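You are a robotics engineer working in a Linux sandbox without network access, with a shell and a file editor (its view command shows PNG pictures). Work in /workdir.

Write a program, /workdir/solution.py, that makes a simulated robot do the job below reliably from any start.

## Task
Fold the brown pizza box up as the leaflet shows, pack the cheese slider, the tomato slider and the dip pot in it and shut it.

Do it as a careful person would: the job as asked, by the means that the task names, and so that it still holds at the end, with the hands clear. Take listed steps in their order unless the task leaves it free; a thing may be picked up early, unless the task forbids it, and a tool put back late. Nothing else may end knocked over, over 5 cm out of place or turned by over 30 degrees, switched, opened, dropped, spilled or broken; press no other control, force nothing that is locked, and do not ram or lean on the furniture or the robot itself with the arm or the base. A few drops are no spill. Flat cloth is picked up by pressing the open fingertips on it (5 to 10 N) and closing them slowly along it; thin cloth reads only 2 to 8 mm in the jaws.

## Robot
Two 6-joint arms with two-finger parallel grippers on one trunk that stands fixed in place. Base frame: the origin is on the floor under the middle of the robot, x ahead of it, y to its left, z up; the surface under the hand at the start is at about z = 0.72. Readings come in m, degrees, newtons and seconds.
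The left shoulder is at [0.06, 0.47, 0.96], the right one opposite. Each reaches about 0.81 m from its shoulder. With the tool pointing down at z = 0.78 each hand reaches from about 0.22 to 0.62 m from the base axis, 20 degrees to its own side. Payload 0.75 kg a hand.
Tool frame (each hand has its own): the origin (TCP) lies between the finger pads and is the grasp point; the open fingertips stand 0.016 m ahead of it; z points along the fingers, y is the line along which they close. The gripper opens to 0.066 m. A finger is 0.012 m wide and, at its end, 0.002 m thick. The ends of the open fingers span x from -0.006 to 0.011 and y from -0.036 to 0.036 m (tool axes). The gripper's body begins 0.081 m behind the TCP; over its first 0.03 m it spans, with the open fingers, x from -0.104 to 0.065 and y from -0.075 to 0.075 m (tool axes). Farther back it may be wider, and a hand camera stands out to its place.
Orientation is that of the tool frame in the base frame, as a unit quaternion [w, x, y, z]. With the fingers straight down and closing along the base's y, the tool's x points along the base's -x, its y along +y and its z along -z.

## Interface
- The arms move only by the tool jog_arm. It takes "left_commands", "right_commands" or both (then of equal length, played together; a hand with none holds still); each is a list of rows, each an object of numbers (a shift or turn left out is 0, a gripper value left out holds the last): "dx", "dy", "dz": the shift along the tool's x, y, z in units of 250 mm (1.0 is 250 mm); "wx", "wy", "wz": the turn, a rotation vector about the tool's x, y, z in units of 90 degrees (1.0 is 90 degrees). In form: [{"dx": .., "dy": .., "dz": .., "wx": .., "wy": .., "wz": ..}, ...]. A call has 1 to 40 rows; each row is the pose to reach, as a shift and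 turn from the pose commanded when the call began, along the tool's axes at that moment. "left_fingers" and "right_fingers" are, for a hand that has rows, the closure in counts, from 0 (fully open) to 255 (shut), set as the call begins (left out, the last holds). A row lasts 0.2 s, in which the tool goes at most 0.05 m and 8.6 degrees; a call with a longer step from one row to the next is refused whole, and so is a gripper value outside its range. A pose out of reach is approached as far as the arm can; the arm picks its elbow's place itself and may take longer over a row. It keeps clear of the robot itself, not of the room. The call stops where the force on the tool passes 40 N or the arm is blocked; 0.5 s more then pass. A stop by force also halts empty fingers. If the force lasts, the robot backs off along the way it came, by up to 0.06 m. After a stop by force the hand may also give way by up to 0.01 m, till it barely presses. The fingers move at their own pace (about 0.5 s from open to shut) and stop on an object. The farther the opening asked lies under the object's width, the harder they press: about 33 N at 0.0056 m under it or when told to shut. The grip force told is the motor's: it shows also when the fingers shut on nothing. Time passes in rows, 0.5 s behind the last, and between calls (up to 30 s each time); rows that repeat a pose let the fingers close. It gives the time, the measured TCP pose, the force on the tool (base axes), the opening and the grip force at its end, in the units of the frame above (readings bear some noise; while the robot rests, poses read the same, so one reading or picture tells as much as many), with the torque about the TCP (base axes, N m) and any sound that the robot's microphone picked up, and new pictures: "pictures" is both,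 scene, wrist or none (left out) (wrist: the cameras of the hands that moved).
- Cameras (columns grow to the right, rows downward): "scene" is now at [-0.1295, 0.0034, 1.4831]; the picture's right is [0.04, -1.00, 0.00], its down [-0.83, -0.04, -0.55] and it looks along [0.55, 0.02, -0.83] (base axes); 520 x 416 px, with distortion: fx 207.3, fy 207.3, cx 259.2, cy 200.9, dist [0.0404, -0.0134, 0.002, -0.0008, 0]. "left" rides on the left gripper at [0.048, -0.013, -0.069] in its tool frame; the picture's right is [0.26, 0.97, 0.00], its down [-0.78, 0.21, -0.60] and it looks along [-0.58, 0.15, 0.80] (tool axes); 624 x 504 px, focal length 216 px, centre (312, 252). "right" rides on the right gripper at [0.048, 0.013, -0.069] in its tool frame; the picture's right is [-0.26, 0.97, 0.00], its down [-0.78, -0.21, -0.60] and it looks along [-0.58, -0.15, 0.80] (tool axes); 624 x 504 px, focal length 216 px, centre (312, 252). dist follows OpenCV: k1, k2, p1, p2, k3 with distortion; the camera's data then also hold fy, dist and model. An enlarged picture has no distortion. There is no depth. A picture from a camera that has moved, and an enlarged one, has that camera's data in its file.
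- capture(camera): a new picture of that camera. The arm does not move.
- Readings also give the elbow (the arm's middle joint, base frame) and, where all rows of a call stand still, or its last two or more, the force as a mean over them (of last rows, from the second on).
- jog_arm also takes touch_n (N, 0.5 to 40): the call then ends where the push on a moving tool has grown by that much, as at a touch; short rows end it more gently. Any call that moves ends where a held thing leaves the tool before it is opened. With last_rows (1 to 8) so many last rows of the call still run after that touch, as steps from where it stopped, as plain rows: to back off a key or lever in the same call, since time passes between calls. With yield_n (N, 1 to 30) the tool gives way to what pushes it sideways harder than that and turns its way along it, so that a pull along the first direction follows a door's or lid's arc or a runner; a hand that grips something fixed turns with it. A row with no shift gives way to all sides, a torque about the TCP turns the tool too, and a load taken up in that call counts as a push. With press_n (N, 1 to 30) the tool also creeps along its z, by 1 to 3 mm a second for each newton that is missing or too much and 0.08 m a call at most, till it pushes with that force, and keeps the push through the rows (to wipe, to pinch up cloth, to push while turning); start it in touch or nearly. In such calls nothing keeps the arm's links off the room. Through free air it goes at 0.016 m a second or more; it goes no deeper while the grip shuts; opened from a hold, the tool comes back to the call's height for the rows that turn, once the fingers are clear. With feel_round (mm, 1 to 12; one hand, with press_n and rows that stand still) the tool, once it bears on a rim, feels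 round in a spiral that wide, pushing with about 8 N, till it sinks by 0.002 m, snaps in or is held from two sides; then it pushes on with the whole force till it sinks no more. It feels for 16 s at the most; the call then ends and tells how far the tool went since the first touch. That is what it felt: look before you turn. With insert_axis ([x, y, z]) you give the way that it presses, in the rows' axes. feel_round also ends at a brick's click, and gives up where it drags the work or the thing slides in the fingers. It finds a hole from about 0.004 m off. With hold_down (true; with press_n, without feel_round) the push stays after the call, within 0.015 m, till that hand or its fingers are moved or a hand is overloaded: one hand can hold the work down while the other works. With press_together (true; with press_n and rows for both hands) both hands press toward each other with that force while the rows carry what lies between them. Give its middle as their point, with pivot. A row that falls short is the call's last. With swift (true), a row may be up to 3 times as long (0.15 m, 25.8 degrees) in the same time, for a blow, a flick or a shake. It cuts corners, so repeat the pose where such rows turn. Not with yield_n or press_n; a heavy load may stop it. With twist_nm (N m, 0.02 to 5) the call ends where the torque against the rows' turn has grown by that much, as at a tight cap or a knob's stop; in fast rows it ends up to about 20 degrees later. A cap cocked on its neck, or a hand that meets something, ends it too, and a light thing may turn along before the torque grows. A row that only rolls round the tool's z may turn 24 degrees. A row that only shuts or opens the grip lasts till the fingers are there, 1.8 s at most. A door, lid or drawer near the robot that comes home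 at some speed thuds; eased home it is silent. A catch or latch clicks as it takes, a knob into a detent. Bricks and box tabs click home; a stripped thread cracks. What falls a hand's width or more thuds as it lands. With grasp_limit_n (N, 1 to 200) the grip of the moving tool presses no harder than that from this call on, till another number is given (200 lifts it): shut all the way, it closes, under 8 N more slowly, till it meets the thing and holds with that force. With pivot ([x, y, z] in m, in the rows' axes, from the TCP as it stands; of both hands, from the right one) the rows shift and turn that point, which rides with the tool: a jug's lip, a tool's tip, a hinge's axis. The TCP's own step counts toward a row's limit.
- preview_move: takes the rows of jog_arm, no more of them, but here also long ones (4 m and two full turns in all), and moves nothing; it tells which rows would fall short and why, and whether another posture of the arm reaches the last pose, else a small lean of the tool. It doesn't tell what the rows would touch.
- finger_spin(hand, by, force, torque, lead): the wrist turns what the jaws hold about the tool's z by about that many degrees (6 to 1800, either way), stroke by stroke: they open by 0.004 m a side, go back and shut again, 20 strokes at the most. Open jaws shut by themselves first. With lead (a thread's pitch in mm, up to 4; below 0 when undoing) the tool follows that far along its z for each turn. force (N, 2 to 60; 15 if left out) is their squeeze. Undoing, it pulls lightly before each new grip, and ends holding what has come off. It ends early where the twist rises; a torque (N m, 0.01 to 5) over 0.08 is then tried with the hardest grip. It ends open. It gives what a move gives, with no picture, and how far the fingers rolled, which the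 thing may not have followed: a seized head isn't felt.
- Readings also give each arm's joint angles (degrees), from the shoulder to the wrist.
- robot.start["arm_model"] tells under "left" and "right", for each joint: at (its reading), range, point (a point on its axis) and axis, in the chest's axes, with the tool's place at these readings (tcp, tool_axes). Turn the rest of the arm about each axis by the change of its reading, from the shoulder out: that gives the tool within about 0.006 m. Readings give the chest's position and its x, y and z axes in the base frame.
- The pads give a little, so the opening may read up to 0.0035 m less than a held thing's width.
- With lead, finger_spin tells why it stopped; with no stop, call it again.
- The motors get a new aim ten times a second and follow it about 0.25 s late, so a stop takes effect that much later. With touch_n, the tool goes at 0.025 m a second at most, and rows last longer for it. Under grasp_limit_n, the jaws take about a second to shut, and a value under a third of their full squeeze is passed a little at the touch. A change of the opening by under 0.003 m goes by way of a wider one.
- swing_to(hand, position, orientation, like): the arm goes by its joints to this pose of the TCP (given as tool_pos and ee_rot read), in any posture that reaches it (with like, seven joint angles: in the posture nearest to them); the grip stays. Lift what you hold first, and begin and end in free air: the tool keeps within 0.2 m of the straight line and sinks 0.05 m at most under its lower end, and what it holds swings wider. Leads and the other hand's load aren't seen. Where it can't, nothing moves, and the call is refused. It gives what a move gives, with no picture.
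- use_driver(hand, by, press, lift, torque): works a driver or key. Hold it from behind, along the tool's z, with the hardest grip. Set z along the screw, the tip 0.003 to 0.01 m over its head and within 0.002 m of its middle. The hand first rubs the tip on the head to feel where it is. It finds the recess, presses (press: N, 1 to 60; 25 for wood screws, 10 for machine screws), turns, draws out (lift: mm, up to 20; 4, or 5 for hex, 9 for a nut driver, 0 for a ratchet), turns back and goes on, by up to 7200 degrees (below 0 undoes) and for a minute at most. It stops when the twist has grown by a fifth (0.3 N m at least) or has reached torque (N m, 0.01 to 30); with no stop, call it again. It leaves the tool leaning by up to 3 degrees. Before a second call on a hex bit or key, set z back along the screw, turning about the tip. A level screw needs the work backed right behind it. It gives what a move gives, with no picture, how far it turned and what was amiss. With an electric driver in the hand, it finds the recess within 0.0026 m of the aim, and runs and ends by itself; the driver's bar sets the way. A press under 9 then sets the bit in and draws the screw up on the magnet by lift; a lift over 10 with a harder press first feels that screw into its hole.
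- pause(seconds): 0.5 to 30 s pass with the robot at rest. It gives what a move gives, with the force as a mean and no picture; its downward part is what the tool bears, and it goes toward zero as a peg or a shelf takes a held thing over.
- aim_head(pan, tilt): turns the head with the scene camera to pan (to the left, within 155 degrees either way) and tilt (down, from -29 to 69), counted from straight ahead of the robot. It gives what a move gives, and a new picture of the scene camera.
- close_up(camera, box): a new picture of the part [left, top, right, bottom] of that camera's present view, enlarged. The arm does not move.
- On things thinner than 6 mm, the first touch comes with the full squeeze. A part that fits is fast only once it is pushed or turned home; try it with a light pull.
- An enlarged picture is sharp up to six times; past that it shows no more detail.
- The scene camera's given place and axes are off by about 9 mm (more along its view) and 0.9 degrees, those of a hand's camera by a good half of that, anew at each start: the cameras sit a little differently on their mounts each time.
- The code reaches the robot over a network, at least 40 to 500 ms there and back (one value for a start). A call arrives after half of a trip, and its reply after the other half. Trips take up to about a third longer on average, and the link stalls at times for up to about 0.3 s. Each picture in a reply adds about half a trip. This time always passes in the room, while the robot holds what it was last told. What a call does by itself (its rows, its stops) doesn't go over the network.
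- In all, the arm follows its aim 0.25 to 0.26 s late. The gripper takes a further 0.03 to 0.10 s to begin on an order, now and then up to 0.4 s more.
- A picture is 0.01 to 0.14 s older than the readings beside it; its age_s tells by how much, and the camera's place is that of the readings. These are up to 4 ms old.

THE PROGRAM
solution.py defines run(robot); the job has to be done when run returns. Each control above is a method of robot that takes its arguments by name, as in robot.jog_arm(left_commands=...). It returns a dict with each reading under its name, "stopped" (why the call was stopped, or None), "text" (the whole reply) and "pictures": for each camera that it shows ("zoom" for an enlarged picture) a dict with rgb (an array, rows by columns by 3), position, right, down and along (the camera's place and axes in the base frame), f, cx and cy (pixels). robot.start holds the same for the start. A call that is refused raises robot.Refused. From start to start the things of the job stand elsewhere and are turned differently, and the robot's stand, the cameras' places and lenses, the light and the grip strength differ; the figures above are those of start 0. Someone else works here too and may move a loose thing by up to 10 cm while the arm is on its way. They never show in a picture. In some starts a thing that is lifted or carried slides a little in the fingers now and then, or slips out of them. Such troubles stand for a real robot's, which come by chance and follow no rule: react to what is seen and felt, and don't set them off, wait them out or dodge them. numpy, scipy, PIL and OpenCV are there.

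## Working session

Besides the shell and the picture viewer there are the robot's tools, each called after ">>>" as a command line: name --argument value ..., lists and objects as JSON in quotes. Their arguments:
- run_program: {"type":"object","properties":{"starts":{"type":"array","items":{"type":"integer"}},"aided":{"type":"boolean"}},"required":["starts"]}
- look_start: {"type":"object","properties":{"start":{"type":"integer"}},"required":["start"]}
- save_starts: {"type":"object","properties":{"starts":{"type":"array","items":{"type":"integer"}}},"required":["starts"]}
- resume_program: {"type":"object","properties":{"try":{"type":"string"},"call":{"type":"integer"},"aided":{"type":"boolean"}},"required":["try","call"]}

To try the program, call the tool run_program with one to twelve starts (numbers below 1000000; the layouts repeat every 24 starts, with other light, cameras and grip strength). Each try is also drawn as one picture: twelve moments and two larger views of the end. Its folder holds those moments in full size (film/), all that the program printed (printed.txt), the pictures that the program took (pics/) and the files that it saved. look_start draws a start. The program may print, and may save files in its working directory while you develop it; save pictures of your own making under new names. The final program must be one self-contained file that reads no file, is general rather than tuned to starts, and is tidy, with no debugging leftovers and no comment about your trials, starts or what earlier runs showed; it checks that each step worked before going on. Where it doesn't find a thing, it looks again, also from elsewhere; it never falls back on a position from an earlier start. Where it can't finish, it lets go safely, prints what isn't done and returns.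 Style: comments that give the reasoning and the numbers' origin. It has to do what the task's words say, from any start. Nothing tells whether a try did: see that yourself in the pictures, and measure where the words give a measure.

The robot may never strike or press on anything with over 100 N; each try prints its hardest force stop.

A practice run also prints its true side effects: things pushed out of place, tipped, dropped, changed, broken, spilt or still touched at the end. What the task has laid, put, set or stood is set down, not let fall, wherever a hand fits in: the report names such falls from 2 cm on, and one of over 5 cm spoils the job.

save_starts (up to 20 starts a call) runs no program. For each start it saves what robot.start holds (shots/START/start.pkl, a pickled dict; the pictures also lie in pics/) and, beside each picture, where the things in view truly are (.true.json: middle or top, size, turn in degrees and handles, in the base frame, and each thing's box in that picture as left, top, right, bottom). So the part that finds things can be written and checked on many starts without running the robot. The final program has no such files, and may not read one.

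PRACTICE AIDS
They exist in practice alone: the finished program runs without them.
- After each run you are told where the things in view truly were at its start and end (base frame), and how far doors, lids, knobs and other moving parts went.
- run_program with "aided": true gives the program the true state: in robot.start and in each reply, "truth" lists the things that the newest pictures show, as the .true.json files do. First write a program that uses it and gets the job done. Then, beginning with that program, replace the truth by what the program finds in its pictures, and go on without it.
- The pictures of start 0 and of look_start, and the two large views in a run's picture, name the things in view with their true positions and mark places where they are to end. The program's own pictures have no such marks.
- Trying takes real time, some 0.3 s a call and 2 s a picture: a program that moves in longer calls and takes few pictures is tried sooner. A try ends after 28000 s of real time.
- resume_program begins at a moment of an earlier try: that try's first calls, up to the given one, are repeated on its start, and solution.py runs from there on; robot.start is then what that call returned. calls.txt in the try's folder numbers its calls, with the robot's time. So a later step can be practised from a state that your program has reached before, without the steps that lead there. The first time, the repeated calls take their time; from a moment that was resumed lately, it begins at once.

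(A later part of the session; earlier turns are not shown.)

```bash
cd /workdir; sed -n 265,385p src/f_fold.py
```

```text
            axes = about(crease.along, swing * np.interp(angle, [70, 125], [0, 1])) @ R
            tip = under_edge(crease.point(angle, reach, along), crease.radial(angle), crease.out, depth, axes)
            force = (0.8 * fold_force(angle, start, 176, reach - depth) * crease.normal(angle)
                     - np.interp(angle, [25, 55], [6, 0]) * crease.radial(angle))
            steps.append((self.box.folded({name: angle}), Way(tip, axes, force)))
        return steps

    def plan_lift(self, name, stroke, alongs, inwards):
        """Both hands' parts in a stroke that starts at the edge of a panel; the holder presses in line with it.

        The open hand leans 15 degrees away from the panel, so that the finger's face is a steep ramp.
        Returns the holder's plan, the working arm, its axes at the first touch, and the stroke's arguments.
        """
        box, crease, n = self.box, self.box.crease(name), 250
        lean, side = self.rng.uniform(10, 22, n), self.rng.uniform(14, 28, n) * self.rng.choice([-1, 1], n)
        flip, swing = self.rng.choice([0, 180], n), self.rng.uniform(0, 28, n)
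        R = tilted(crease.out, lean, side, flip)
        first = tilted(crease.out, self.rng.uniform(3, lean - 4), -3 * np.sign(side), flip + 12 * np.sign(side))
        options = []
        for along in alongs:
            steps = stroke(R, swing, along)
            boxes, ways = zip(*[steps[k] for k in np.r_[0, np.linspace(0, len(steps) - 1, 5), 1].astype(int)])
            tips = np.stack([way.tip for way in ways], 1)
            tips[:, :2] += crease.out * 8
            tips[:, -1] += UP * 15 - crease.out * 40        # where the soft arm jumps to if the finger slips off
            axes = np.stack([first] + [way.R for way in ways[1:]], 1)
            spots = [(crease.middle + crease.along * (along + aside) - crease.out * inward - box.at(0, 0))
                     @ box.axes()[:2].T for aside in (-20, 0, 20) for inward in inwards]
            cost = 0.5 * abs(lean - 15) + 0.3 * (abs(side) - 14) + abs(along) / 25 + swing / 20
            touched = STRIP if name == 'front wall' else [name]
            options += [([plan._replace(index=(plan.index, along))
                          for plan in self.rate(arm, axes, tips, FOLD_GAP, boxes, touched, cost)],
                         self.pressing_plans(self.other(arm), spots, list(boxes[1:6:2]))) for arm in self.arms]
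        work, hold = self.team(options)
        i, along = work.index
        return hold, work.arm, first[i], (R[i], swing[i], along)

    def engage_edge(self, arm, R, tip, force, outward):
        """Bring the finger down beside the edge, onto the table if the edge is low, and up to it."""
        low = tip[2] - abs(R[2, 1]) * FOLD_GAP / 2 < TABLE + 2
        tip, down = tip + UP * 4.9 * abs(R[2, 0]), -UP * 5 * low
        self.hover(arm, tip + outward * 8 + UP * 12, R, FOLD_GAP)
        self.move(arm, Way(tip + outward * 7, R, NO_FORCE, 5), Way(tip + outward * 7, R, down), Way(tip, R, down, 4),
                  Way(tip, R, force + down), rest=1)

    def start_lift(self, arm, first, R, crease, reach, along):
        """Flat card offers no gap to get under: push on its edge, and return the ways that lift it by 33 degrees.

        One corner of the finger's end takes the edge up by friction. That would slip at about 15 degrees,
        so after 4 mm the hand rocks from the axes 'first' to R, which walks the other corner under the edge.
        """
        corner = np.array([4.9 * np.sign(R[2, 0]), 0, 0])

        def way(angle, axes):
            return Way(crease.point(angle, reach, along) - outer_finger(axes, crease.out, FOLD_GAP) - axes @ corner, axes,
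                       fold_force(angle, 0, 176, reach) * crease.normal(angle) - EDGE_PUSH * crease.radial(angle), 3)

        ways = [way(0, first), way(5, first), way(8, frame(R[:, 2], first[:, 1])), way(9, R)]
        self.engage_edge(arm, first, ways[0].tip, ways[0].force, crease.out)
        return ways + [way(angle, R) for angle in range(12, 34, 3)]

    def overbend(self, name, rest):
        """How far to bend a crease for it to rest at 'rest': further each time that it has stayed short."""
        now, last = self.box.angles[name], self.peaks.get(name, 0)
        more = np.clip((rest - now) / 0.64, 6, 15) if last and now > rest_after(last) - 20 else 0
        return max(peak_for(rest), last + more)

    def check_edge(self, arm):
        """An edge that bears on the finger pushes the jaws open, which the gripper's motor feels."""
        if self.reply[arm.name + '_grip_force'] < 1.2:
            raise Miss('the edge slipped off the finger')

    def lift_edge(self, arm, ways):
        """Follow the ways of start_lift, and on by what the arm trails them: a centimetre, when it is stretched."""
        self.trace(arm, 'lift', ways)
        last = ways[-1]
        for _ in range(2):
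            self.check_edge(arm)
            low = ways[-1].tip[2] - arm.pose(arm.measured())[0][2]
            if low > 2:
                last = last._replace(tip=last.tip + UP * low)
                self.trace(arm, 'lift', [last])

    def raise_panel(self, name, rest):
        """Fold a panel up from the table and past its place."""
        peak, crease, start = self.overbend(name, rest), self.box.crease(name), self.box.angles[name]
        alongs = np.linspace(-1, 1, 5) * {'side': 70, 'wing': 32, 'flap': 64}[name[:4]]
        hold, arm, first, (R, swing, along) = self.plan_lift(
            name, lambda *how: self.edge_stroke(name, 0, peak, *how), alongs, (100, 120, 140, 155))
        self.press(hold)
        if start < 8:
            self.lift_edge(arm, self.start_lift(arm, first, R, crease, PANELS[name].reach, along))
            tip = arm.pose()[0]
            self.move(arm, Way(tip, R), Way(tip + crease.out * 18, R))
            start = 6
        steps = self.edge_stroke(name, start, peak, R, swing, along)
        self.engage_edge(arm, R, steps[0][1].tip, steps[0][1].force, crease.out)
        self.trace(arm, name, [way for _, way in steps[:5]])
        self.check_edge(arm)
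        self.trace(arm, name, [way for _, way in steps[5:]])
        self.box, self.peaks[name] = self.box.folded({name: rest_after(peak)}), peak
        self.take(self.robot.pause(seconds=10))
        back = [way for box, way in steps if box.angles[name] > rest_after(peak) - 20][::-3]
        self.move(arm, *[Way(way.tip, way.R, step=20) for way in back[1:]])

    def ear_stroke(self, name, peak, lean, flip):
        """Box and way for each step that turns a pinched ear, the wrist leaning toward the ear's crease.

        The jaws reach 13 mm down and cross the top edge 39 mm from the crease, which leaves the inner finger
        room up to 156 degrees. On the way they bring the side wall to 87 degrees, where the ear's lower edge
        still clears the card under it.
        """
        side, steps = PANELS[name].parent, []
        start, upright = self.box.angles[name], self.box.angles[side]
        for angle in np.linspace(start, peak, int((peak - start) / 5.9) + 2):
            box = self.box.folded({name: angle, side: np.interp(angle, [start, start + 25], [upright, 87])})
            crease = box.folded({side: min(box.angles[side] + 5, 87)}).crease(name)
            up = crease.along * np.sign(crease.along[2])
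            z = np.multiply.outer(sin(lean), crease.radial(angle)) - np.multiply.outer(cos(lean), up)
            u, v = np.sign(PANELS[name].hinge)
            steps.append((box, Way(box.at(u * (88.2 + 39), v * 150.2, CARD / 2, name) + z * 13,
```

```bash
cd /workdir; cat dev/harness.py dev/t1.py dev/t5.py src/z_run.py; cat src/g_pack.py
```

```text
import pickle, time
np.set_printoptions(precision=1, suppress=True, linewidth=200)
TRUE={'left side':'side-','right side':'side+','left front ear':'front ear-','right front ear':'front ear+','left back ear':'back ear-','right back ear':'back ear+','left lid wing':'wing-','right lid wing':'wing+','lid flap':'flap'}
SHORT=lambda k:''.join(w[0] for w in k.split()).upper()+k[-1]*(k[-1] in'+-')
I=lambda v:'['+' '.join('%.0f'%x for x in v)+']'
class Counter:
    def __init__(s,robot,n=0): s._r=robot; s.start=robot.start; s.Refused=robot.Refused; s.n=n; s.known={}; s.fresh={}
    def __getattr__(s,k):
        f=getattr(s._r,k)
        def g(**a):
            r=f(**a); s.n+=1; s.learn(r); return r
        return g
    def learn(s,r):
        s.last=r.get('truth')
        for t in r.get('truth') or []:
            k=t['name'].replace('brown pizza box','').strip() or 'base'; k=TRUE.get(k,k); s.known[k]=s.fresh[k]=t
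def true_box(fresh,box):
    ang={k:t['now'] for k,t in fresh.items() if 'now' in t and k in PANELS}; b=box.folded(ang); P=[];Q=[]
    for k,t in fresh.items():
        if k=='base': P.append(b.at(0,0,1.5,'base')); Q.append(t['centre'])
        elif k in PANELS and k in('side+','side-','front wall','back wall','lid','flap'): P.append(b.crease(k).middle); Q.append(t['pivot'])
    if len(P)<3: return b,None
    P=np.array(P);Q=np.array(Q)*1000+[0,0,.5]; p=P[:,:2]-P[:,:2].mean(0); q=Q[:,:2]-Q[:,:2].mean(0)
    a=np.arctan2(np.sum(p[:,0]*q[:,1]-p[:,1]*q[:,0]),np.sum(p*q)); R=rot(2,a)[:2,:2]
    return b.moved(np.r_[Q[:,:2].mean(0)+R@(b.place[:2]-P[:,:2].mean(0)),b.place[2]+np.degrees(a)]),abs(Q[:,2]-P[:,2]).max()
def known_things(T):
    o={}
    for k in('cheese slider','tomato slider','dip pot'):
        if k in T: c=np.array(T[k]['centre'])*1000; o[k]=item_slab(k,np.r_[c[:2],c[2]-T[k]['size'][2]*500])
    if 'order tray' in T: t=T['order tray']; o['tray']=Slab(rectangle(-50,50,-135,135),9,rot(2,np.radians(t['yaw'])),np.r_[np.array(t['centre'][:2])*1000,TABLE])
    if 'pizza box leaflet' in T: c=np.array(T['pizza box leaflet']['centre'])*1000; yaw=T['pizza box leaflet']['yaw']
    else: c=np.array([420,-500,853.]); yaw=-135
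    R=rot(2,np.radians(yaw))@rot(0,np.radians(54)); o['leaflet']=Slab(rectangle(-210,210,-200,164),60,R,c-R[:,2]*60)
    return o
class Dev(TOP):
    def __init__(s,robot,state=None):
        s.log=open('log.txt','w'); s.rec=[]; s.shots=[]; s.off=np.zeros(3); s.fine=s.both=s.rescue=False; s.told={}
        c=Counter(robot); c.learn(robot.start)
        if state: c.start=state['stub']
        super().__init__(c)
        if state:
            for arm,d in zip(s.arms,state['arms']): arm.__dict__.update(d)
            s.box=Box(*state['box']); s.robot.n=state['n']; s.things={k:item_slab(k,np.r_[v[3][:2],max(v[3][2],723)]) if k in ITEMS else Slab(*v) for k,v in state['things'].items()}
            s.__dict__.update({{'shift':'off'}.get(k,k):v for k,v in state['more'].items()}); s.scene=View(state['scene'],None,None); s.scene.R,s.scene.eye=s.camera(s.scene,s.errors)
    def say(s,*a): print(s.robot.n,*a,file=s.log,flush=True)
    def save(s,name):
        v=s.scene; R,e=v.told
        pickle.dump(dict(arms=[a.__dict__ for a in s.arms],box=(s.box.place,s.box.ground,s.box.angles),n=s.robot.n,things={k:(t.corners,t.thickness,t.R,t.t) for k,t in s.things.items()},
            more={k:getattr(s,k) for k in('errors','off','peaks') if hasattr(s,k)},scene=dict(right=R[:,0],down=R[:,1],along=R[:,2],position=e/1000,f=v.focal[0],cx=v.centre[0],cy=v.centre[1],dist=v.lens,rgb=None)),open(f'state_{name}.pkl','wb'))
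        s.say('STATE',name,'t=%.0f'%s.reply.get('t',0))
    def take(s,r):
        for l in r['text'].split('\n'):
            if getattr(s,'reply',None) is not None and l and not l.startswith(('t:','left_','right_','chest','head pan','left joints allow','right joints allow','stops so far','picture','scene','left:','right:','truth','zoom')): s.say('|',l[:220])
        return super().take(r)
    def play(s,paths,gaps=None,**k):
        try: super().play(paths,gaps,**k)
        finally:
            for a in paths: s.rec.append((s.robot.n,a.name,a.q,a.measured(),a.sliding,a.force,np.array(s.reply[a.name+'_wrist_force']),a.sent,a.offsets))
            pickle.dump(s.rec,open('rec.pkl','wb'))
    def view(s,picture,arm=None):
        v=super().view(picture,arm)
        s.shots.append(dict(n=s.robot.n,arm=arm and arm.name,pic={k:x for k,x in picture.items() if k!='rgb'},read=[a.read for a in s.arms],gaps=[a.gap for a in s.arms],errors=s.errors,box=s.box and (s.box.place,s.box.ground,s.box.angles),truth=s.robot.last))
        pickle.dump(s.shots,open('shots.pkl','wb')); return v
    def note(s,what,*a):
        if what=='team':
            sc,w,h=a
            if w is None: s.say('team none'); return
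            d=lambda p:f"{p.arm.name[0]} {p.score:.0f} at {I(s.local(p.tips[0])[:2])} z {I(100*(s.box.axes()@p.R.reshape(-1,3,3)[-1][:,2])[:2])}"
            s.say(f'team {sc:.0f} apart {arm_to_arm(w.balls[:,None],h.balls).min():.0f}:',d(w),'|',d(h))
        elif what=='look': s.judge(*a)
        elif what=='check':
            if norm(a[0])>9: s.say('   check',a[0])
        elif what=='survey': s.red=a[1]
        elif what=='spot': s.say('   spot',a[0],s.item_error(*a),NOTES[:]); NOTES.clear()
        else: s.say(what,*a)
    def local(s,p): return s.box.axes()@(p-s.box.at(0,0,0))
    def show(s,arm,tag=''):
        p=arm.pose(arm.measured())[0]; A=s.box.axes()
        s.say(' ',tag,arm.name[0],'tip',I(s.local(p)),'err',I(A@(p-arm.pose()[0])),'ff',I(A@arm.force),'F',I(A@s.reply[arm.name+'_wrist_force']),'gap %.1f'%s.opening(arm),'grip',s.reply[arm.name+'_grip_force'])
    def tell(s,tag=''):
        b,dz=true_box(s.robot.fresh,s.box)
        s.say('   T',tag,b.place+s.off,'' if dz is None or dz<2.5 else f'dz {dz:.0f}',' '.join(f"{SHORT(k)}={t['now']:.0f}" for k,t in sorted(s.robot.fresh.items()) if abs(t.get('now',0))>0.5))
        return b
    def peek(s,tag='',cam='scene'):
        s.robot.fresh={}; s.robot.capture(camera=cam); return s.tell(tag)
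    def trace(s,arm,name,ways,**k):
        if not s.fine: s.move(arm,*ways,rest=1,**k); s.show(arm,name); return
        for i in range(0,len(ways),s.fine):
            s.robot.fresh={}; s.move(arm,*ways[i:i+s.fine],pictures='both' if s.both else 'scene',**k); k={}; F=s.robot.fresh
            names=('front wall','wall top','inner wall','side+','side-') if name=='front wall' else (name,) if isinstance(name,str) else name
            s.show(arm,' '.join('%s=%.0f'%(SHORT(n),F[n]['now']) for n in names if n in F))
    def look_around(s,panel=None):
        s.robot.fresh={}; return super().look_around(panel)
    def look(s,panel=None,before=None):
        try: super().look(panel,before)
        except GiveUp:
            if not s.rescue: raise
            s.say('BAD gave up')
        if s.rescue and s.bad: s.box=s.bad
    def judge(s,box,shares):
        F=s.robot.fresh; s.bad=None; al=lambda b:' '.join(f"{SHORT(k)}={a:.0f}" for k,a in b.angles.items() if abs(a)>3 and k!='inner wall')
        if not F: s.say('   L',np.round(shares,2).tolist(),box.place,box.ground[0],al(box)); return
        T,dz=true_box(F,box)
        if dz and dz>8:
            T2,dz2=true_box(F,Box(box.place,'lid' if box.ground=='base' else 'base',box.angles))
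            if dz2<dz: T,dz=T2,dz2
        d=box.place-T.place-s.off; top=lambda b:b.angles['wall top']+b.angles['inner wall']
        e={SHORT(k):box.angles[k]-T.angles[k] for k in PANELS if k not in('wall top','inner wall') and k in F}; e['top']=(top(box)-top(T))/2
        if norm(d*[1,1,3])>9 or max(map(abs,e.values()))>9 or (T.ground!=box.ground and T.angles['back wall']>5): s.bad=T.moved(T.place+s.off)
        s.say('   L'+' BAD'*bool(s.bad),np.round(shares,2).tolist(),I(T.place+s.off),T.ground[0]+(f' dz {dz:.0f}' if dz and dz>3 else ''),' '.join(f"{SHORT(k)}={t['now']:.0f}" for k,t in sorted(F.items()) if abs(t.get('now',0))>2 and abs(t['now']-s.told.get(k,0))>2),'| err',d,' '.join(f'{k}{v:+.0f}' for k,v in e.items() if abs(v)>2.5))
        s.told.update({k:t['now'] for k,t in F.items() if 'now' in t and abs(t['now']-s.told.get(k,0))>2})
    def item_error(s,name,foot):
        t=s.robot.known.get(name); return I(foot[:2]-np.array(t['centre'][:2])*1000-s.off[:2]) if t and foot is not None else foot
    def survey(s):
        NOTES.clear(); super().survey(); t=s.robot.known.get('order tray'); r=s.things['tray']
        s.say('   survey',[s.item_error(k,s.things[k].t) for k in ITEMS],[I(s.local(s.things[k].t)[:2]) for k in ITEMS if s.packed(k)],NOTES[::3],'red',np.round(s.red,2).tolist(),'tray',t and (I(r.t[:2]-np.array(t['centre'][:2])*1000-s.off[:2]),round((np.degrees(np.arctan2(r.R[1,0],r.R[0,0]))-t['yaw']+90)%180-90))); NOTES.clear()
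    def begin(s):
        s.find_bearings(); b,_=true_box(s.robot.known,s.box); s.off=(s.box.place-b.place)*bool(s.robot.known)
        L=s.things['leaflet']; t=s.robot.known.get('pizza box leaflet')
        s.say('cal',I(s.box.place),'off truth',s.off,'leaflet',t and I(L.world([0,0,60])-np.array(t['centre'])*1000),'offsets',I(np.degrees(s.left.offsets)),I(np.degrees(s.right.offsets)))
        s.survey(); s.save('cal')
_init=View.__init__
def _vi(s,p,arm,balls): _init(s,p if p['rgb'] is not None else dict(p,rgb=np.zeros((416,520,3),np.uint8)),arm,balls)
View.__init__=_vi
def AB(a,b,h=45): return np.array([(a+b)/2**.5,(a-b)/2**.5,h])
def run(robot):
    global STATE
    if not robot.start.get('t'): STATE=None
    if STATE:
        q=np.radians([np.delete(robot.start[n+'_joint angles'],2)*Arm(n).signs for n in('left','right')])
        STATE=min(STATE,key=lambda st:abs(np.array([a['read'] for a in st['arms']])-q).sum())
    d=Dev(robot,STATE)
    try: test(d)
    except Exception as e:
        import traceback; d.say(traceback.format_exc()[-900:])
    d.say('END t=%.0f cpu %.0f'%(d.reply.get('t',0),time.process_time()))
def test(d):
    d.rescue=True
    if not STATE: d.begin()
    else: d.look()
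    A=lambda k:d.box.angles[k]
    if A('front wall')<80:
        if A('back ear+')<30: d.fold_sides(); d.save('sides')
        if A('front wall')<8: d.fold_ears(); d.save('ears')
        d.fold_front(); d.save('front')
    if A('wing+')<80 or d.box.ground=='lid':
        d.fold_back(); d.save('up')
        d.fold_lid(); d.stand(); d.save('down')
    d.pack(); d.shut(); d.stand_clear()
def exact(d,tag,cam='scene'):
    d.robot.fresh={}; d.robot.capture(camera=cam); K={k:t['now'] for k,t in d.robot.known.items() if 'now' in t}
    fw,wt,iw=np.radians(np.cumsum([K[k] for k in STRIP])); d.say('   X',tag,[K[k] for k in STRIP],'u %.2f'%(91.5+55*np.cos(fw)+6.8*np.cos(wt)+55*np.cos(iw)),[k[0] for k in STRIP if k in d.robot.fresh])
def tabs(d):
    d.box=d.box.folded({'front wall':90,'wall top':80,'inner wall':100}); out=d.box.axes()[0]; arm=d.left
    R=max((tilted(out,-2.,s,f) for s in(20.,-20.) for f in(0,180)),key=lambda R:min(joint_room(arm.solve(d.box.at(88,50,12),R)),15)-abs(arm.solve(d.box.at(88,50,12),R)-arm.q).max())
    tip=d.box.at(88,50,12); d.hover(arm,tip-R[:,2]*62,R,30); d.move(arm,Way(tip,R),rest=1); exact(d,'before')
    for lim,f in((200,0),(14,0),(10,0),(10,10),(10,18),(10,24),(7,24)):
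        d.move(arm,Way(tip-UP*f/8,R,-UP*f),gap=0,grasp_limit_n=lim,rest=4); d.show(arm,f'{lim} {f}'); exact(d,'')
    d.move(arm,Way(tip,R),gap=30,grasp_limit_n=200,rest=2); exact(d,'open')
def lifts(d):
    d.find_bearings(); name='flap' if d.box.place[0]>335 or d.box.place[1]>-200 else 'side-'
    d.things={'leaflet':d.things['leaflet']}; d.bring(np.array((495,-10,45) if name=='flap' else (311,-191,45)),10)
    crease,reach=d.box.crease(name),PANELS[name].reach
    hold,arm,first,(R,swing,along)=d.plan_lift(name,lambda *how:d.edge_stroke(name,0,110,*how),np.linspace(-1,1,5)*64,(100,120,140,155))
    sg=np.sign(-R[:,2]@crease.along); flip=0 if R[:,1]@tilted(crease.out,0.,0.,0.)[:,1]>0 else 180
    assert (tilted(crease.out,15.,18.*sg,flip)*R).sum()>2.9
    d.press(hold); JOINT_RANGE[4,0]=np.radians(11); rng=np.random.default_rng(int(d.box.place[0]*1000)%9999); d.say('TRIALS',name,arm.name,sg,along)
    for k in range(36):
        l1,l2,side,push,down,pre,slow,split,yaw=[rng.choice(c) for c in((3.,6.,9.),(8.,15.),(12.,18.),(6,9.5),(1.5,5),(3.5,5.5),(1,2),(0,1),(7,14))]
        first,R=tilted(crease.out,l1,-3*sg,flip+yaw*sg),tilted(crease.out,l2,side*sg,flip); corner=np.array([4.9*np.sign(R[2,0]),0,0]); al=along+rng.uniform(-8,8)
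        way=lambda a,ax:Way(crease.point(a,reach,al)-outer_finger(ax,crease.out,FOLD_GAP)-ax@corner,ax,fold_force(a,0,176,reach)*crease.normal(a)-push*crease.radial(a),3/slow)
        a0=np.degrees(pre/reach); mid=frame(R[:,2],first[:,1]); half=lambda A,B:A@turn(turn_vector(A.T@B)/2)
        W=[[way(a0,first)],[way(a0+1.5,half(first,mid))]*int(slow-1)+[way(a0+3,mid)],[way(a0+4,R)],[way(14,R)]]
        try:
            w=way(0,first); tip=w.tip+UP*4.9*abs(first[2,0]); o=crease.out; dn=-UP*down
            if k==0: d.fly(arm,tip+o*8+UP*12,first,FOLD_GAP)
            d.move(arm,Way(tip+o*8+UP*12,first),rest=1); d.settle(arm)
            d.move(arm,Way(tip+o*8+UP*12,first),Way(tip+o*7,first,NO_FORCE,5),Way(tip+o*7,first,dn),Way(tip,first,dn,4),Way(tip,first,w.force+dn),rest=1)
            G=[d.reply[arm.name+'_grip_force']]; Fz=d.reply[arm.name+'_wrist_force'][2]; e=arm.pose(arm.measured())[0]-arm.pose()[0]; q4=np.degrees(arm.q[4])
            for part in (W if split else [sum(W,[])]): d.move(arm,*part,rest=1); G.append(d.reply[arm.name+'_grip_force'])
            d.say('TR',name,l1,l2,side,push,down,pre,slow,split,yaw,'%.1f %.1f %.1f %.0f'%(Fz,e@o,e[2],q4),'G',*G)
        except Miss as m: d.say('TM',name,l1,l2,side,push,down,str(m)[:60])
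        try:
            tip,R=arm.pose(); d.move(arm,Way(tip+o*12+UP*6,R,NO_FORCE,12))
        except Miss as m: d.say('TM back',str(m)[:60])
        if k%12==11: d.robot.fresh={}; d.robot.capture(camera=arm.name); b=d.tell('chk')
def test(d):
    tabs(d) if STATE else lifts(d)
def run(robot):
    worker = Packer(robot)
    steps = [('find the box', worker.find_bearings), ('find what goes into it', worker.survey),
             ('fold the sides up', worker.fold_sides), ('fold the ears in', worker.fold_ears),
             ('fold the front wall up and over', worker.fold_front), ('fold the back wall up', worker.fold_back),
             ('fold the wings and the flap in', worker.fold_lid), ('put the box on its base', worker.stand),
             ('pack the sliders and the dip pot', worker.pack), ('shut the lid', worker.shut)]
    try:
        while steps:
            steps[0][1]()
            steps.pop(0)
        print('The box is folded, packed and shut.')
    except (GiveUp, Miss) as trouble:
        print(f'Stopped: {trouble}. Not done: {"; ".join(what for what, _ in steps)}.')
    finally:
        worker.stand_clear()
# ---------------------------------------------------------------- packing and shutting

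# The items' shapes as circles (radius, height), measured in pictures, and the colours that show them:
# a slider has far more red than blue, the pot's lid far more red than green.
Item = namedtuple('Item', 'radius height circles colour')
SLIDER = Item(27.5, 42.0, ((25, 2), (27, 10), (27.5, 27), (22, 36), (10, 41)), (0, 2, 0.85))
POT = Item(26.0, 28.0, ((26, 28),), (0, 1, 0.6))
ITEMS = {'cheese slider': SLIDER, 'tomato slider': SLIDER, 'dip pot': POT}
FLOOR = TABLE + 3.5     # the tray's and the box's alike
GENTLE_GRIP = 4.0       # buns dent from 7 N on
LOOSE_GAP = 62.0        # lets an item go without shoving its neighbours
GRIP_HEIGHT = 27.0      # of the TCP over an item's underside
CARRY_HEIGHT = 69.0     # of an item's underside: just over the walls
# Places in the box (u, v) that keep an item a centimetre from where the flap and the wings come down.
SLOTS = [(u, v) for u in (-42, -22, -2, 18, 38) for v in (-50, -25, 0, 25, 50)]


def item_slab(name, foot):
    radius, height = ITEMS[name].radius - 3, ITEMS[name].height
    return Slab([(radius * cos(a), radius * sin(a)) for a in range(0, 360, 30)], height, t=np.array(foot, float))


def silhouette(item, foot, eye, step):
    """Points on an item's outline, seen from the eye, and outward steps there."""
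    around = np.c_[cos(np.arange(0, 360, 10)), sin(np.arange(0, 360, 10))]
    cloud = np.concatenate([np.c_[around * radius, np.full(36, FLOOR + height)] for radius, height in item.circles])
    outward = around @ frame(foot - eye, np.array([0.0, 1, 0]))[:, :2].T
    return cloud[(cloud @ outward.T).argmax(0)], outward * step


def find_item(views, item, foot, reach, taken=()):
    """Where such an item stands, within reach of 'foot' and not at a place taken; None if none shows."""
    images = [view.stronger(*item.colour) for view in views]
    for reach, step in ((reach, 7), (9, 1.5), (2, 0.5)):
        places = grid([*foot[:2], 0], reach, step)
        for other in taken:
            places = places[norm(places[:, :2] - other[:2]) > (48 if step > 2 else 0)]
        place, contrast = best_match([(view, image, *silhouette(item, foot, view.eye, step + 1.5))
                                      for view, image in zip(views, images)], places)
        foot = np.r_[place[:2], FLOOR]
        NOTES.append(round(contrast, 2))
        if step > 2 and contrast < 0.3:
            return None
    return foot


NOTES = []


class Packer(Folder):
    def survey(self):
        """Find the three items, wherever they are. Of the two sliders, the tomato one shows more red."""
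        middle = np.array([520.0, 0.0, FLOOR])
        for tries in range(3):
            views = [self.zoom_view(middle, 430)] + [self.hand_view(arm) for arm in self.arms if tries]
            feet = []
            for item in (POT, SLIDER, SLIDER):
                foot = find_item(views, item, middle, 400, feet)
                feet += [] if foot is None else [foot]
            if len(feet) == 3:
                break
            self.look_around()
        else:
            raise GiveUp('the sliders and the dip pot are not all to be seen')
        red, body = views[0].stronger(*POT.colour), grid([0, 0, 18], 27, 1.5)
        feet[1:] = sorted(feet[1:], key=lambda foot: sample(red, views[0].project(foot + body)).mean())
        self.note('survey', feet, [sample(red, views[0].project(foot + body)).mean() for foot in feet])
        for name, foot in zip(('dip pot', 'cheese slider', 'tomato slider'), feet):
            self.things[name] = item_slab(name, foot)
        if not any(map(self.packed, ITEMS)):
            self.things['tray'] = find_tray(views[0], np.mean(feet, axis=0))

    def spot(self, arm, name):
        """From close above, the hand's own camera tells best where its fingers will meet the item."""
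        foot = find_item([self.hand_view(arm)], ITEMS[name], self.things[name].t, 14)
        self.note('spot', name, foot)
        if foot is None:
            raise Miss(f'the {name} is not where it was')
        return foot

    def packed(self, name):
        u, v, _ = self.box.axes() @ (self.things[name].t - self.box.at(0, 0))
        return abs(u + 2) < 60 and abs(v) < 68

    def grips(self, foot, gap, *gone):
        """Either hand's poses at an item that stands at 'foot', worst first; 'index' tells how the item is held."""
        lean, veer, flip = (a.ravel() for a in np.meshgrid(np.arange(0, 50, 3.5), np.arange(-90, 91, 10), (90, 270)))
        things, plans = self.things, []
        self.things = {name: slab for name, slab in things.items() if name not in (*gone, 'tray')}
        for arm in self.arms:
            R = rot(2, np.radians(veer)) @ tilted(unit((arm.shoulder - foot) * [1, 1, 0]), lean, 0 * lean, flip)
            tips = np.array([foot, [*foot[:2], TABLE + CARRY_HEIGHT]]) + UP * GRIP_HEIGHT + (R @ TIP)[:, None]
            plans += [plan._replace(index=(arm, lean[plan.index], flip[plan.index])) for plan in self.rate(
                arm, R, tips, gap, [self.box], ['base'], lean / 6 + abs(veer) / 20, len(R))][::-1]
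        self.things = things
        return plans

    def plan_packing(self, name):
        """The poses at the item and at its slot, chosen so that those still to come find room for the fingers too.

        The hand leans alike in both, so the item stays level.
        """
        names = [name] + [other for other in ITEMS if other != name and not self.packed(other)]
        feet = np.array([self.box.at(*slot) for slot in SLOTS] + [self.things[n].t for n in ITEMS if n not in names])
        picks = [{plan.index: plan for plan in self.grips(self.things[other].t, FULL_GAP, *names[:k + 1])}
                 for k, other in enumerate(names)]
        places, scores, crowding = {}, {}, {}
        for slot, foot in enumerate(feet[:len(SLOTS)]):
            plans = self.grips(foot, LOOSE_GAP, *ITEMS)
            if plans:
                places[slot] = plans
                scores[slot] = [np.array([min(plan.score, pick[plan.index].score) if plan.index in pick and
                                          abs(plan.q - pick[plan.index].q).max() < 2.2 else -np.inf for plan in plans])
                                for pick in picks]
                balls = np.array([plan.balls[0] for plan in plans])[:, None] - feet[:, None]
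                clear = np.maximum(norm(balls[..., :2]) - 27.5, balls[..., 2] - 42) - RADII
                crowding[slot] = 3 * np.maximum(6 - clear.min(-1), 0)
        best, taken = (-np.inf,), list(range(len(SLOTS), len(feet)))
        for slots in itertools.permutations(places, len(names)):
            apart = min(norm(a - b) for a, b in itertools.combinations(feet[[*slots, *taken]], 2))
            if apart > 59:
                values = [scores[slot][k] - crowding[slot][:, [*slots[:k], *taken]].sum(1) for k, slot in enumerate(slots)]
                worth = min(map(np.max, values)) + np.mean([value.max() for value in values]) + 2 * min(apart, 68)
                if worth > best[0]:
                    best = worth, places[slots[0]][values[0].argmax()]
        if len(best) == 1:
            raise Miss(f'no hand can take the {name} to a free place in the box')
        self.note('worth', round(best[0]))
        return picks[0][best[1].index], best[1]

    def pack_item(self, name):
        pick, place = self.plan_packing(name)
        arm, (grasp, lifted, placed, over) = pick.arm, [Way(tip, plan.R) for plan in (pick, place) for tip in plan.tips]
        self.note('carry', name, arm.name, round(pick.score), round(place.score), 'lean', np.degrees(np.arccos(-grasp.R[2, 2])), 'slot', self.local(placed.tip - placed.R @ TIP))
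        self.make_room(arm, np.r_[pick.q, place.q])
        self.hover(arm, *lifted[:2], FULL_GAP)
        shift = self.spot(arm, name) - self.things[name].t
        grasp, lifted = (way._replace(tip=way.tip + shift) for way in (grasp, lifted))
        self.approach(arm, grasp, ITEMS[name].height - 2)
        self.show(arm, 'grasp')
        arm.holding = True
        self.move(arm, gap=0, rest=8, grasp_limit_n=GENTLE_GRIP)
        self.show(arm, 'shut')
        self.check_held(arm, name)
        try:
            self.move(arm, lifted._replace(step=15), over._replace(step=20))
            self.check_held(arm, name)
            self.check_place()
            self.approach(arm, placed._replace(tip=placed.tip - UP), 12)
            self.show(arm, 'placed')
        except Miss:
            if self.opening(arm) > ITEMS[name].radius:      # still held: put it back rather than let it fall
                tip, R = arm.pose()
                self.move(arm, Way(np.r_[tip[:2], lifted.tip[2]], R), lifted._replace(step=20), grasp)
            raise
        self.things[name] = item_slab(name, placed.tip - placed.R @ TIP - UP * GRIP_HEIGHT)
        self.release(arm, LOOSE_GAP)
        self.move(arm, over._replace(step=15))

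    def approach(self, arm, way, height):
        """Come straight down to a way, taking out what the arm is off at some height above it."""
        above = way._replace(tip=way.tip + UP * height)
        self.move(arm, above._replace(tip=above.tip + UP * 6, step=15), rest=1)
        self.settle(arm)
        self.move(arm, above, way._replace(step=6), rest=1)

    def check_held(self, arm, name):
        if self.opening(arm) < ITEMS[name].radius:
            raise Miss(f'the {name} is not in the fingers')

    def pack(self):
        """Each time all three are looked for anew: one may have been moved, or have slipped out on the way."""
        for _ in range(8):
            self.survey()
            if self.bring(self.best_place(PACKING_PLACE, [self.box], 12), 35):
                self.survey()
            names = [name for name in ITEMS if not self.packed(name)]
            if not names:
                return
            self.attempt(f'pack the {names[0]}', lambda: self.pack_item(names[0]))
            self.save(names[0].split()[0])
        raise GiveUp(f'could not pack the {names[0]}')

    def lid_stroke(self, back, side, flip, along):
        """Box, way and opening for each step that swings the lid over and leads its flap in behind the front wall.

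        The rear finger pushes the lid up and slides toward its end, which pulls the back wall upright before the
        wings reach the ears. Then it slides back, and the front finger comes down on the flap and bends it in.
        """
        out, steps = self.box.axes()[0], []
        wall, lid, flap = (self.box.angles[name] for name in ('back wall', 'lid', 'flap'))
        # Back wall, lid and flap, how far the rear finger is from the lid's end, the lean, the opening and the push.
        keys = [(wall + (90 - wall) * f, lid + (38 - lid) * f, flap, np.interp(f, [0, 0.6, 1], [18, 36, 15]),
                 -back * (1 - f), 66, 0) for f in np.linspace(0, 1, 13)]
        keys += [(90, 45, flap, 14, 0, 66, 0), (90, 53, flap, 16, 0, 66, 0), (90, 59, flap, 32, 0, 66, 0),
                 (90, 64, flap, 48, 2, 66, 1), (90, 66, 85, 53, 7, 62, 3), (90, 67, 100, 55, 11, 57, 5),
                 (90, 68, 110, 55, 13, 52, 6), (90, 73, 108, 55, 12, 53, 6), (90, 78, 105, 55, 10, 54, 6)]
        for wall, lid, flap, depth, lean, gap, push in keys:
            box, R = self.box.folded({'back wall': wall, 'lid': lid, 'flap': flap}), tilted(out, lean + 0 * side, side, flip)
            crease = box.crease('lid')
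            tip = under_edge(crease.point(lid, PANELS['lid'].reach, -along), crease.radial(lid), -out, depth, R, gap)
            steps.append((box, Way(tip, R, crease.normal(lid) * min(lid / 30, 1.4) - out * push), gap))
        return steps

    def shut_lid(self):
        n, out, options = 150, self.box.axes()[0], []
        back, side, flip = self.rng.uniform(-15, 25, n), self.rng.uniform(-25, 25, n), self.rng.choice([0, 180], n)
        for along in (-30, 0):
            steps = self.lid_stroke(back, side, flip, along)
            boxes, ways, _ = zip(*[steps[k] for k in np.linspace(0, len(steps) - 1, 8).astype(int)])
            tips, R = (np.stack(part, 1) for part in list(zip(*ways))[:2])
            plans = self.rate(self.right, R, tips, FULL_GAP, boxes, ('lid', 'flap', *STRIP), abs(side) / 4 + abs(back) / 8)
            options.append(([plan._replace(index=(plan.index, along)) for plan in plans],
                            self.ridge_plans(self.left, 90, (80, 86), [self.box, steps[-1][0]])))
        work, hold = self.team(options)
        arm, (i, along) = work.arm, work.index
        steps = self.lid_stroke(back[i], side[i], flip[i], along)
        self.press(hold, 16)
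        first = steps[0][1]
        self.hover(arm, first.tip - out * 8 - first.R[:, 2] * 30, first.R, FULL_GAP)
        self.move(arm, first._replace(tip=first.tip - out * 8))
        names = ('back wall', 'lid', 'flap', 'wing+', 'wing-')
        self.trace(arm, names, [way for _, way, gap in steps[:15]])
        for _, way, gap in steps[15:]:
            self.trace(arm, names, [way], gap=gap)
        self.box = self.box.folded({'back wall': 90, 'lid': 78, 'flap': 90})
        self.trace(arm, names, [way._replace(force=-UP)], gap=FULL_GAP)
        holder = hold.arm
        self.move(holder, Way(hold.tips[0], hold.R), Way(hold.tips[0] + UP * 20 + out * 25, hold.R))
        R = tilted(out, 0.0, side[i], flip[i])
        self.trace(arm, names, [Way(self.box.at(60, along, height), R, -UP * push, 5)
                                for height, push in ((74, 3), (66, 5), (59, 8), (58, 10))])
        self.take(self.robot.pause(seconds=20))
        self.box = self.box.folded({'lid': 90})
        self.trace(arm, names, [Way(self.box.at(60, along, height), R) for height in (62, 75, 110)])

    def shut(self):
        self.insist('shut the lid', lambda: self.box.angles['lid'] > 84, self.shut_lid, 'lid', 3,
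                    self.best_place(PACKING_PLACE, [self.box], 12), 45)
```

```bash
cd /workdir; cat runs/052_start54/log.txt | cut -c1-210 | grep -v '^[0-9]* | *$' | awk 'NR>0' | sed -n '/STATE strip/,$p' | head -150
```

```text
270 STATE strip t=710
270 team 85 apart 33: l 24 at [187 50] z [-7 -34] | r 31 at [-60 -0] z [-3 6]
277   front wall l tip [186 50 66] err [-1 0 -1] ff [0 0 0] F [1 -1 2] gap 56.1 grip 0.1
278   front wall l tip [126 47 84] err [5 -3 0] ff [0 0 0] F [1 2 -1] gap 55.8 grip 0.0
279   front wall l tip [105 47 78] err [7 -3 -1] ff [0 0 -1] F [2 6 2] gap 55.8 grip 0.1
280   front wall l tip [93 47 68] err [8 -3 -1] ff [0 0 -2] F [4 7 6] gap 56.1 grip 0.0
281   front wall l tip [86 47 57] err [6 -3 -1] ff [0 0 -3] F [4 7 5] gap 55.8 grip 0.0
282   front wall l tip [81 47 52] err [6 -3 0] ff [0 0 -3] F [3 6 6] gap 49.0 grip 0.6
283   front wall l tip [79 47 53] err [-1 -3 0] ff [0 0 -5] F [-1 -1 6] gap 40.1 grip 2.7
284 | stopped in row 2 (left hand): the held thing left the tool; the commanded pose is now the measured one
285   front wall l tip [89 47 55] err [5 -3 1] ff [0 0 -7] F [-1 -9 3] gap 28.6 grip 2.0
286   front wall l tip [90 47 51] err [6 -3 2] ff [0 0 -10] F [0 -2 9] gap 28.6 grip 2.6
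287 | stopped in row 2 (left hand): the held thing left the tool; the commanded pose is now the measured one
288   front wall l tip [86 48 48] err [2 -2 5] ff [0 0 -10] F [-1 -1 8] gap 26.5 grip 3.2
289 | stopped in row 3 (left hand): the held thing left the tool; the commanded pose is now the measured one
290 | stopped in row 1 (left hand): the held thing left the tool; the commanded pose is now the measured one
291 | stopped in row 1 (left hand): the held thing left the tool; the commanded pose is now the measured one
292   front wall l tip [83 47 44] err [-1 -3 7] ff [0 0 -8] F [0 2 9] gap 25.2 grip 1.8
293   front wall l tip [81 46 39] err [-1 -4 10] ff [0 0 -5] F [2 6 10] gap 25.5 grip 2.4
294   front wall l tip [80 45 27] err [-1 -5 11] ff [0 0 -2] F [1 5 7] gap 26.9 grip 2.1
295   front wall l tip [79 47 14] err [-0 -3 5] ff [0 0 -3] F [-0 2 3] gap 27.5 grip 3.7
296   front wall l tip [83 48 15] err [0 -2 3] ff [0 0 3] F [-3 -6 -6] gap 19.7 grip 24.1
297   front wall l tip [88 48 16] err [1 -2 4] ff [3 -0 3] F [-7 -8 -6] gap 9.9 grip 27.3
304    L [0.84] [318 -171 47] b FE+=90 FE-=90 FW=90 IW=108 S+=90 S-=90 WT=70 | err [-0.4 -1.   0.1] W-+5 top-5
314    L [0.81] [318 -171 48] b  | err [-0.3 -1.5  0. ] W-+4 top-4
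324    L [0.78] [318 -171 48] b  | err [-0.7 -2.4  0.2] BE-+3 W-+4 top-4
324 STATE front t=812
324 hold 27 right
329   pinch r tip [86 5 29] err [-1 -5 -0] ff [0 0 0] F [-0 -1 3] gap 8.5 grip 28.1
330 | heard: click, click
331   ('back wall', 'lid', 'back ear+', 'side+', 'side-', 'front wall', 'inner wall') r tip [-137 6 182] err [1 -5 3] ff [0 0 0] F [-0 -1 3] gap 8.8 grip 27.7
340    L [0.84, 0.09, 0.15, 0.01] [497 -19 45] l dz 3 BE+=90 BE-=90 BW=35 IW=101 WT=78 | err [-2.4 -1.2  0.3] top-5
340 STATE up t=863
340 team 83 apart 50: r 29 at [-232 -124] z [25 26] | l 24 at [-212 48] z [-12 -45]
348   lift r tip [-238 -112 28] err [-1 -2 -1] ff [-0 9 -3] F [-1 -16 -0] gap 42.8 grip 7.2
353   wing- r tip [-231 -112 21] err [1 -2 1] ff [-0 6 -1] F [3 -11 -3] gap 42.2 grip 5.0
354   wing- r tip [-231 -44 31] err [1 7 -0] ff [-0 5 -6] F [2 -5 4] gap 41.1 grip 1.4
362    L [0.82] [496 -20 45] l W-=90 | err [-1.8  0.5  0.1] W--6 top-8
362 team 84 apart 57: r 29 at [-216 -124] z [24 24] | l 25 at [-216 63] z [-17 -51]
370   wing- r tip [-214 -60 39] err [2 5 1] ff [0 3 -1] F [1 -3 1] gap 40.8 grip 0.8
370 miss fold the wing- the edge slipped off the finger
376    L [0.79] [496 -20 45] l  | err [-1.4  0.3  0. ] W--6 top-8
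376 team 84 apart 45: r 29 at [-216 -124] z [25 24] | l 25 at [-236 63] z [-28 -42]
384   wing- r tip [-215 -61 38] err [1 4 1] ff [0 3 -1] F [4 -2 -1] gap 40.8 grip 0.6
384 miss fold the wing- the edge slipped off the finger
390    L [0.9] [497 -19 45] l  | err [-0.  -0.4 -0.1] W--3 top-8
390 STATE wing- t=994
390 team 50 apart 41: r 15 at [-356 -32] z [27 26] | l 5 at [-200 -12] z [-10 -69]
398   lift r tip [-342 -37 27] err [-2 -0 -3] ff [9 0 -3] F [-15 -3 -1] gap 42.5 grip 5.7
399   lift r tip [-340 -37 32] err [1 -0 -1] ff [9 0 -3] F [-12 -2 -1] gap 42.2 grip 3.9
404 | stopped in row 2 (right hand): the force on the tool passed its limit at 43 N (the readings are from after the stop); the commanded pose is now the measured one
404 miss fold the flap stopped in row 2 (right hand): the force on the tool passed its limit at 43 N (the readings are from after the stop); the commanded pose is now the measured one
410    L [0.8] [498 -19 45] l F=14 | err [-1.7 -1.8 -0.2] FW+5 W++4 top-9
410 team 49 apart 50: r 16 at [-355 -32] z [19 25] | l 3 at [-180 -12] z [-1 -70]
418   flap r tip [-339 -33 20] err [-1 -1 -1] ff [5 0 -0] F [-9 -2 -2] gap 42.2 grip 4.0
419   flap r tip [-285 -32 40] err [4 -0 0] ff [5 0 -2] F [-7 1 2] gap 41.1 grip 2.1
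427    L [0.81] [498 -19 45] l F=72 | err [-1.8 -0.9 -0.2] FW+5 FE+-4 W++6 W--5 top-9
427 STATE flap t=1089
427 hold 30 right
432   pinch r tip [43 -2 120] err [-1 -4 2] ff [0 0 0] F [-5 -0 2] gap 8.8 grip 16.2
440    L [0.8] [516 -19 37] l dz 5  | err [-2.2 -1.4 -0.3] FW+6 FE+-4 FE-+4 W--3 top-7
440 team 76 apart 30: l 19 at [-216 124] z [-25 -19] | r 27 at [-236 -28] z [15 17]
448   lift l tip [-211 115 15] err [0 5 -12] ff [0 -9 -3] F [-1 11 -5] gap 41.8 grip 5.8
449   lift l tip [-211 109 29] err [1 -0 -9] ff [0 -9 -3] F [-2 5 -5] gap 41.1 grip 2.6
454   wing+ l tip [-215 112 14] err [1 2 -5] ff [0 -6 -1] F [-1 8 -1] gap 41.1 grip 3.9
455   wing+ l tip [-216 49 32] err [0 -2 1] ff [0 -5 -6] F [1 7 5] gap 39.8 grip 0.0
463    L [0.82] [517 -19 37] l W+=85 | err [-1.4 -1.7  0. ] FW+5 FE-+4 W--3 top-7
463 team 77 apart 36: l 23 at [-216 124] z [-24 -29] | r 24 at [-236 -28] z [16 36]
471   wing+ l tip [-214 66 37] err [2 0 -1] ff [-0 -3 -1] F [1 9 2] gap 40.5 grip 0.6
471 miss fold the wing+ the edge slipped off the finger
477    L [0.82] [518 -19 37] l  | err [-1.8 -2.2 -0. ] FW+7 FE-+5 W--3 top-7
477 team 79 apart 30: l 21 at [-216 125] z [-23 -33] | r 29 at [-236 -28] z [6 29]
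485   wing+ l tip [-213 62 42] err [3 -4 2] ff [0 -3 -1] F [-1 9 2] gap 40.5 grip 1.3
486   wing+ l tip [-213 46 29] err [3 -2 1] ff [0 -4 -6] F [-1 8 4] gap 40.1 grip 0.2
494    L [0.83] [518 -19 37] l W+=90 | err [-1.3 -1.4  0.3] FW+7 FE++3 FE-+6 top-7
494 STATE wing+ t=1262
494 down [(array([516.4, -20.3,  36.9]), 20), (array([500.6, -28.2,  40. ]), 26), (array([476.8, -40.2,  44.7]), 19), (array([447.7, -56.1,  51.6]), 12), (array([418.5, -73.9,  58.9]), 15), (array([390.1, -88.5
494 hold 31 right
499   pinch r tip [47 4 112] err [0 4 -1] ff [0 0 0] F [-7 -0 3] gap 9.2 grip 27.7
508    L [0.82, 0.09, 0.53, 0.15] [370 -102 69] b  | err [-1.1 -1.   0. ] FE++3 FE-+6 top-7
508 STATE down t=1297
509    survey ['[-3 -1]', '[-4 -1]', '[-2 -10]'] [] [np.float64(0.61), np.float64(0.9), np.float64(0.83)] red [0.2800000011920929, 0.0, 0.0] tray ('[-8 -4]', 0)
509 worth 158
509 carry cheese slider left 21 20 lean 10.499999999999991 slot [-2. 50. 30.]
513    spot cheese slider [-3 -1] [np.float64(0.97), np.float64(0.86), np.float64(0.79)]
515   grasp l tip [266 -97 18] err [-3 -3 3] ff [0 0 0] F [2 9 2] gap 66.0 grip 0.0
516   shut l tip [266 -98 17] err [-2 -5 2] ff [0 0 0] F [-1 1 3] gap 53.4 grip 5.6
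520   placed l tip [-3 48 18] err [-1 -2 5] ff [0 0 0] F [6 8 4] gap 53.4 grip 6.2
527    L [0.85] [370 -102 69] b dz 5  | err [-1.2 -0.7 -0. ] F+3 FE++3 top-7
527 STATE cheese t=1341
528    survey ['[-1 -1]', '[-3 -1]', '[-5 7]'] ['[-2 48]'] [np.float64(0.62), np.float64(0.97), np.float64(0.97)] red [0.2800000011920929, 0.0, 0.009999999776482582] tray ('[-8 -4]', 0)
528 worth 155
528 carry tomato slider left 25 19 lean 31.500000000000007 slot [-22. -25.  30.]
532    spot tomato slider [-4 0] [np.float64(0.97), np.float64(0.85), np.float64(0.8)]
534   grasp l tip [184 -74 17] err [-1 -1 1] ff [0 0 0] F [2 5 3] gap 66.0 grip 0.1
535   shut l tip [184 -75 17] err [-0 -2 1] ff [0 0 0] F [1 4 1] gap 52.4 grip 3.0
539   placed l tip [-27 -30 17] err [-2 -0 3] ff [0 0 0] F [5 7 2] gap 52.4 grip 2.9
546    L [0.84] [370 -102 69] b dz 5  | err [-0.9 -0.7  0. ] F+3 FE++3 FE-+6 top-7
546 STATE tomato t=1378
547    survey ['[-2 -1]', '[-2 0]', '[-3 8]'] ['[-2 49]', '[-23 -25]'] [np.float64(0.61), np.float64(0.96), np.float64(0.86)] red [0.28999999165534973, 0.0, 0.009999999776482582] tray ('[-8 -4]', 0)
547 worth 155
547 carry dip pot left 27 14 lean 17.5 slot [38.  0. 30.]
551    spot dip pot [-2 0] [np.float64(0.97), np.float64(0.94), np.float64(0.89)]
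553   grasp l tip [347 -119 17] err [-7 1 2] ff [0 0 0] F [-4 9 4] gap 66.0 grip 0.0
554   shut l tip [347 -120 16] err [-7 0 2] ff [0 0 0] F [-5 6 6] gap 50.7 grip 3.5
558   placed l tip [34 -8 20] err [-2 -8 7] ff [0 0 0] F [2 2 1] gap 50.7 grip 2.5
565    L [0.82] [370 -102 69] b  | err [-1.2 -1.2  0. ] F+4 FE++3 BE-+3 top-7
565 STATE dip t=1418
566    survey ['[-1 -1]', '[-1 0]', '[-2 -0]'] ['[-2 48]', '[-23 -26]', '[36 -6]'] [np.float64(0.86), np.float64(0.95), np.float64(0.86)] red [0.3400000035762787, 0.0, 0.009999999776482582] tray ('[-8 -4]', 0)
566 team 71 apart 44: r 25 at [-246 0] z [-17 8] | l 16 at [90 86] z [-13 -66]
576   ('back wall', 'lid', 'flap', 'wing+', 'wing-') r tip [63 -2 149] err [-3 -2 -3] ff [1 -0 -1] F [-9 2 1] gap 66.0 grip 0.4
577   ('back wall', 'lid', 'flap', 'wing+', 'wing-') r tip [60 -1 129] err [-1 -1 -1] ff [1 -0 -1] F [1 -1 3] gap 66.0 grip 0.2
578   ('back wall', 'lid', 'flap', 'wing+', 'wing-') r tip [52 -2 112] err [-1 -2 0] ff [-0 -0 -1] F [2 -0 3] gap 66.0 grip 0.1
579   ('back wall', 'lid', 'flap', 'wing+', 'wing-') r tip [43 -2 101] err [-5 -2 -2] ff [-2 0 -1] F [-6 2 1] gap 62.2 grip 0.1
580   ('back wall', 'lid', 'flap', 'wing+', 'wing-') r tip [37 -2 97] err [-7 -2 -2] ff [-4 -0 -1] F [-5 3 1] gap 57.8 grip 2.0
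581   ('back wall', 'lid', 'flap', 'wing+', 'wing-') r tip [34 -2 95] err [-8 -2 -1] ff [-5 0 -1] F [-5 2 2] gap 53.0 grip 1.4
582   ('back wall', 'lid', 'flap', 'wing+', 'wing-') r tip [40 -3 84] err [-6 -3 -3] ff [-6 0 -1] F [4 -0 4] gap 53.4 grip 1.8
583   ('back wall', 'lid', 'flap', 'wing+', 'wing-') r tip [44 -3 76] err [-6 -3 -2] ff [-6 0 -1] F [10 -0 2] gap 56.1 grip 3.9
584   ('back wall', 'lid', 'flap', 'wing+', 'wing-') r tip [45 -3 76] err [-4 -3 -2] ff [0 0 -1] F [5 -2 -1] gap 66.0 grip 0.0
586   ('back wall', 'lid', 'flap', 'wing+', 'wing-') r tip [55 -3 59] err [-5 -3 1] ff [0 0 -10] F [-4 3 15] gap 65.3 grip 0.0
588   ('back wall', 'lid', 'flap', 'wing+', 'wing-') r tip [55 -3 107] err [-5 -3 -3] ff [0 0 0] F [-0 -1 -3] gap 66.0 grip 0.0
593    L BAD [0.91] [372 -101 70] b F=88 L=92 | err [-0.3 -1.5  0.2] F-14 FE++3 S-+3 FE-+6 BE-+3 top-7
595 END t=1513 cpu 159
```

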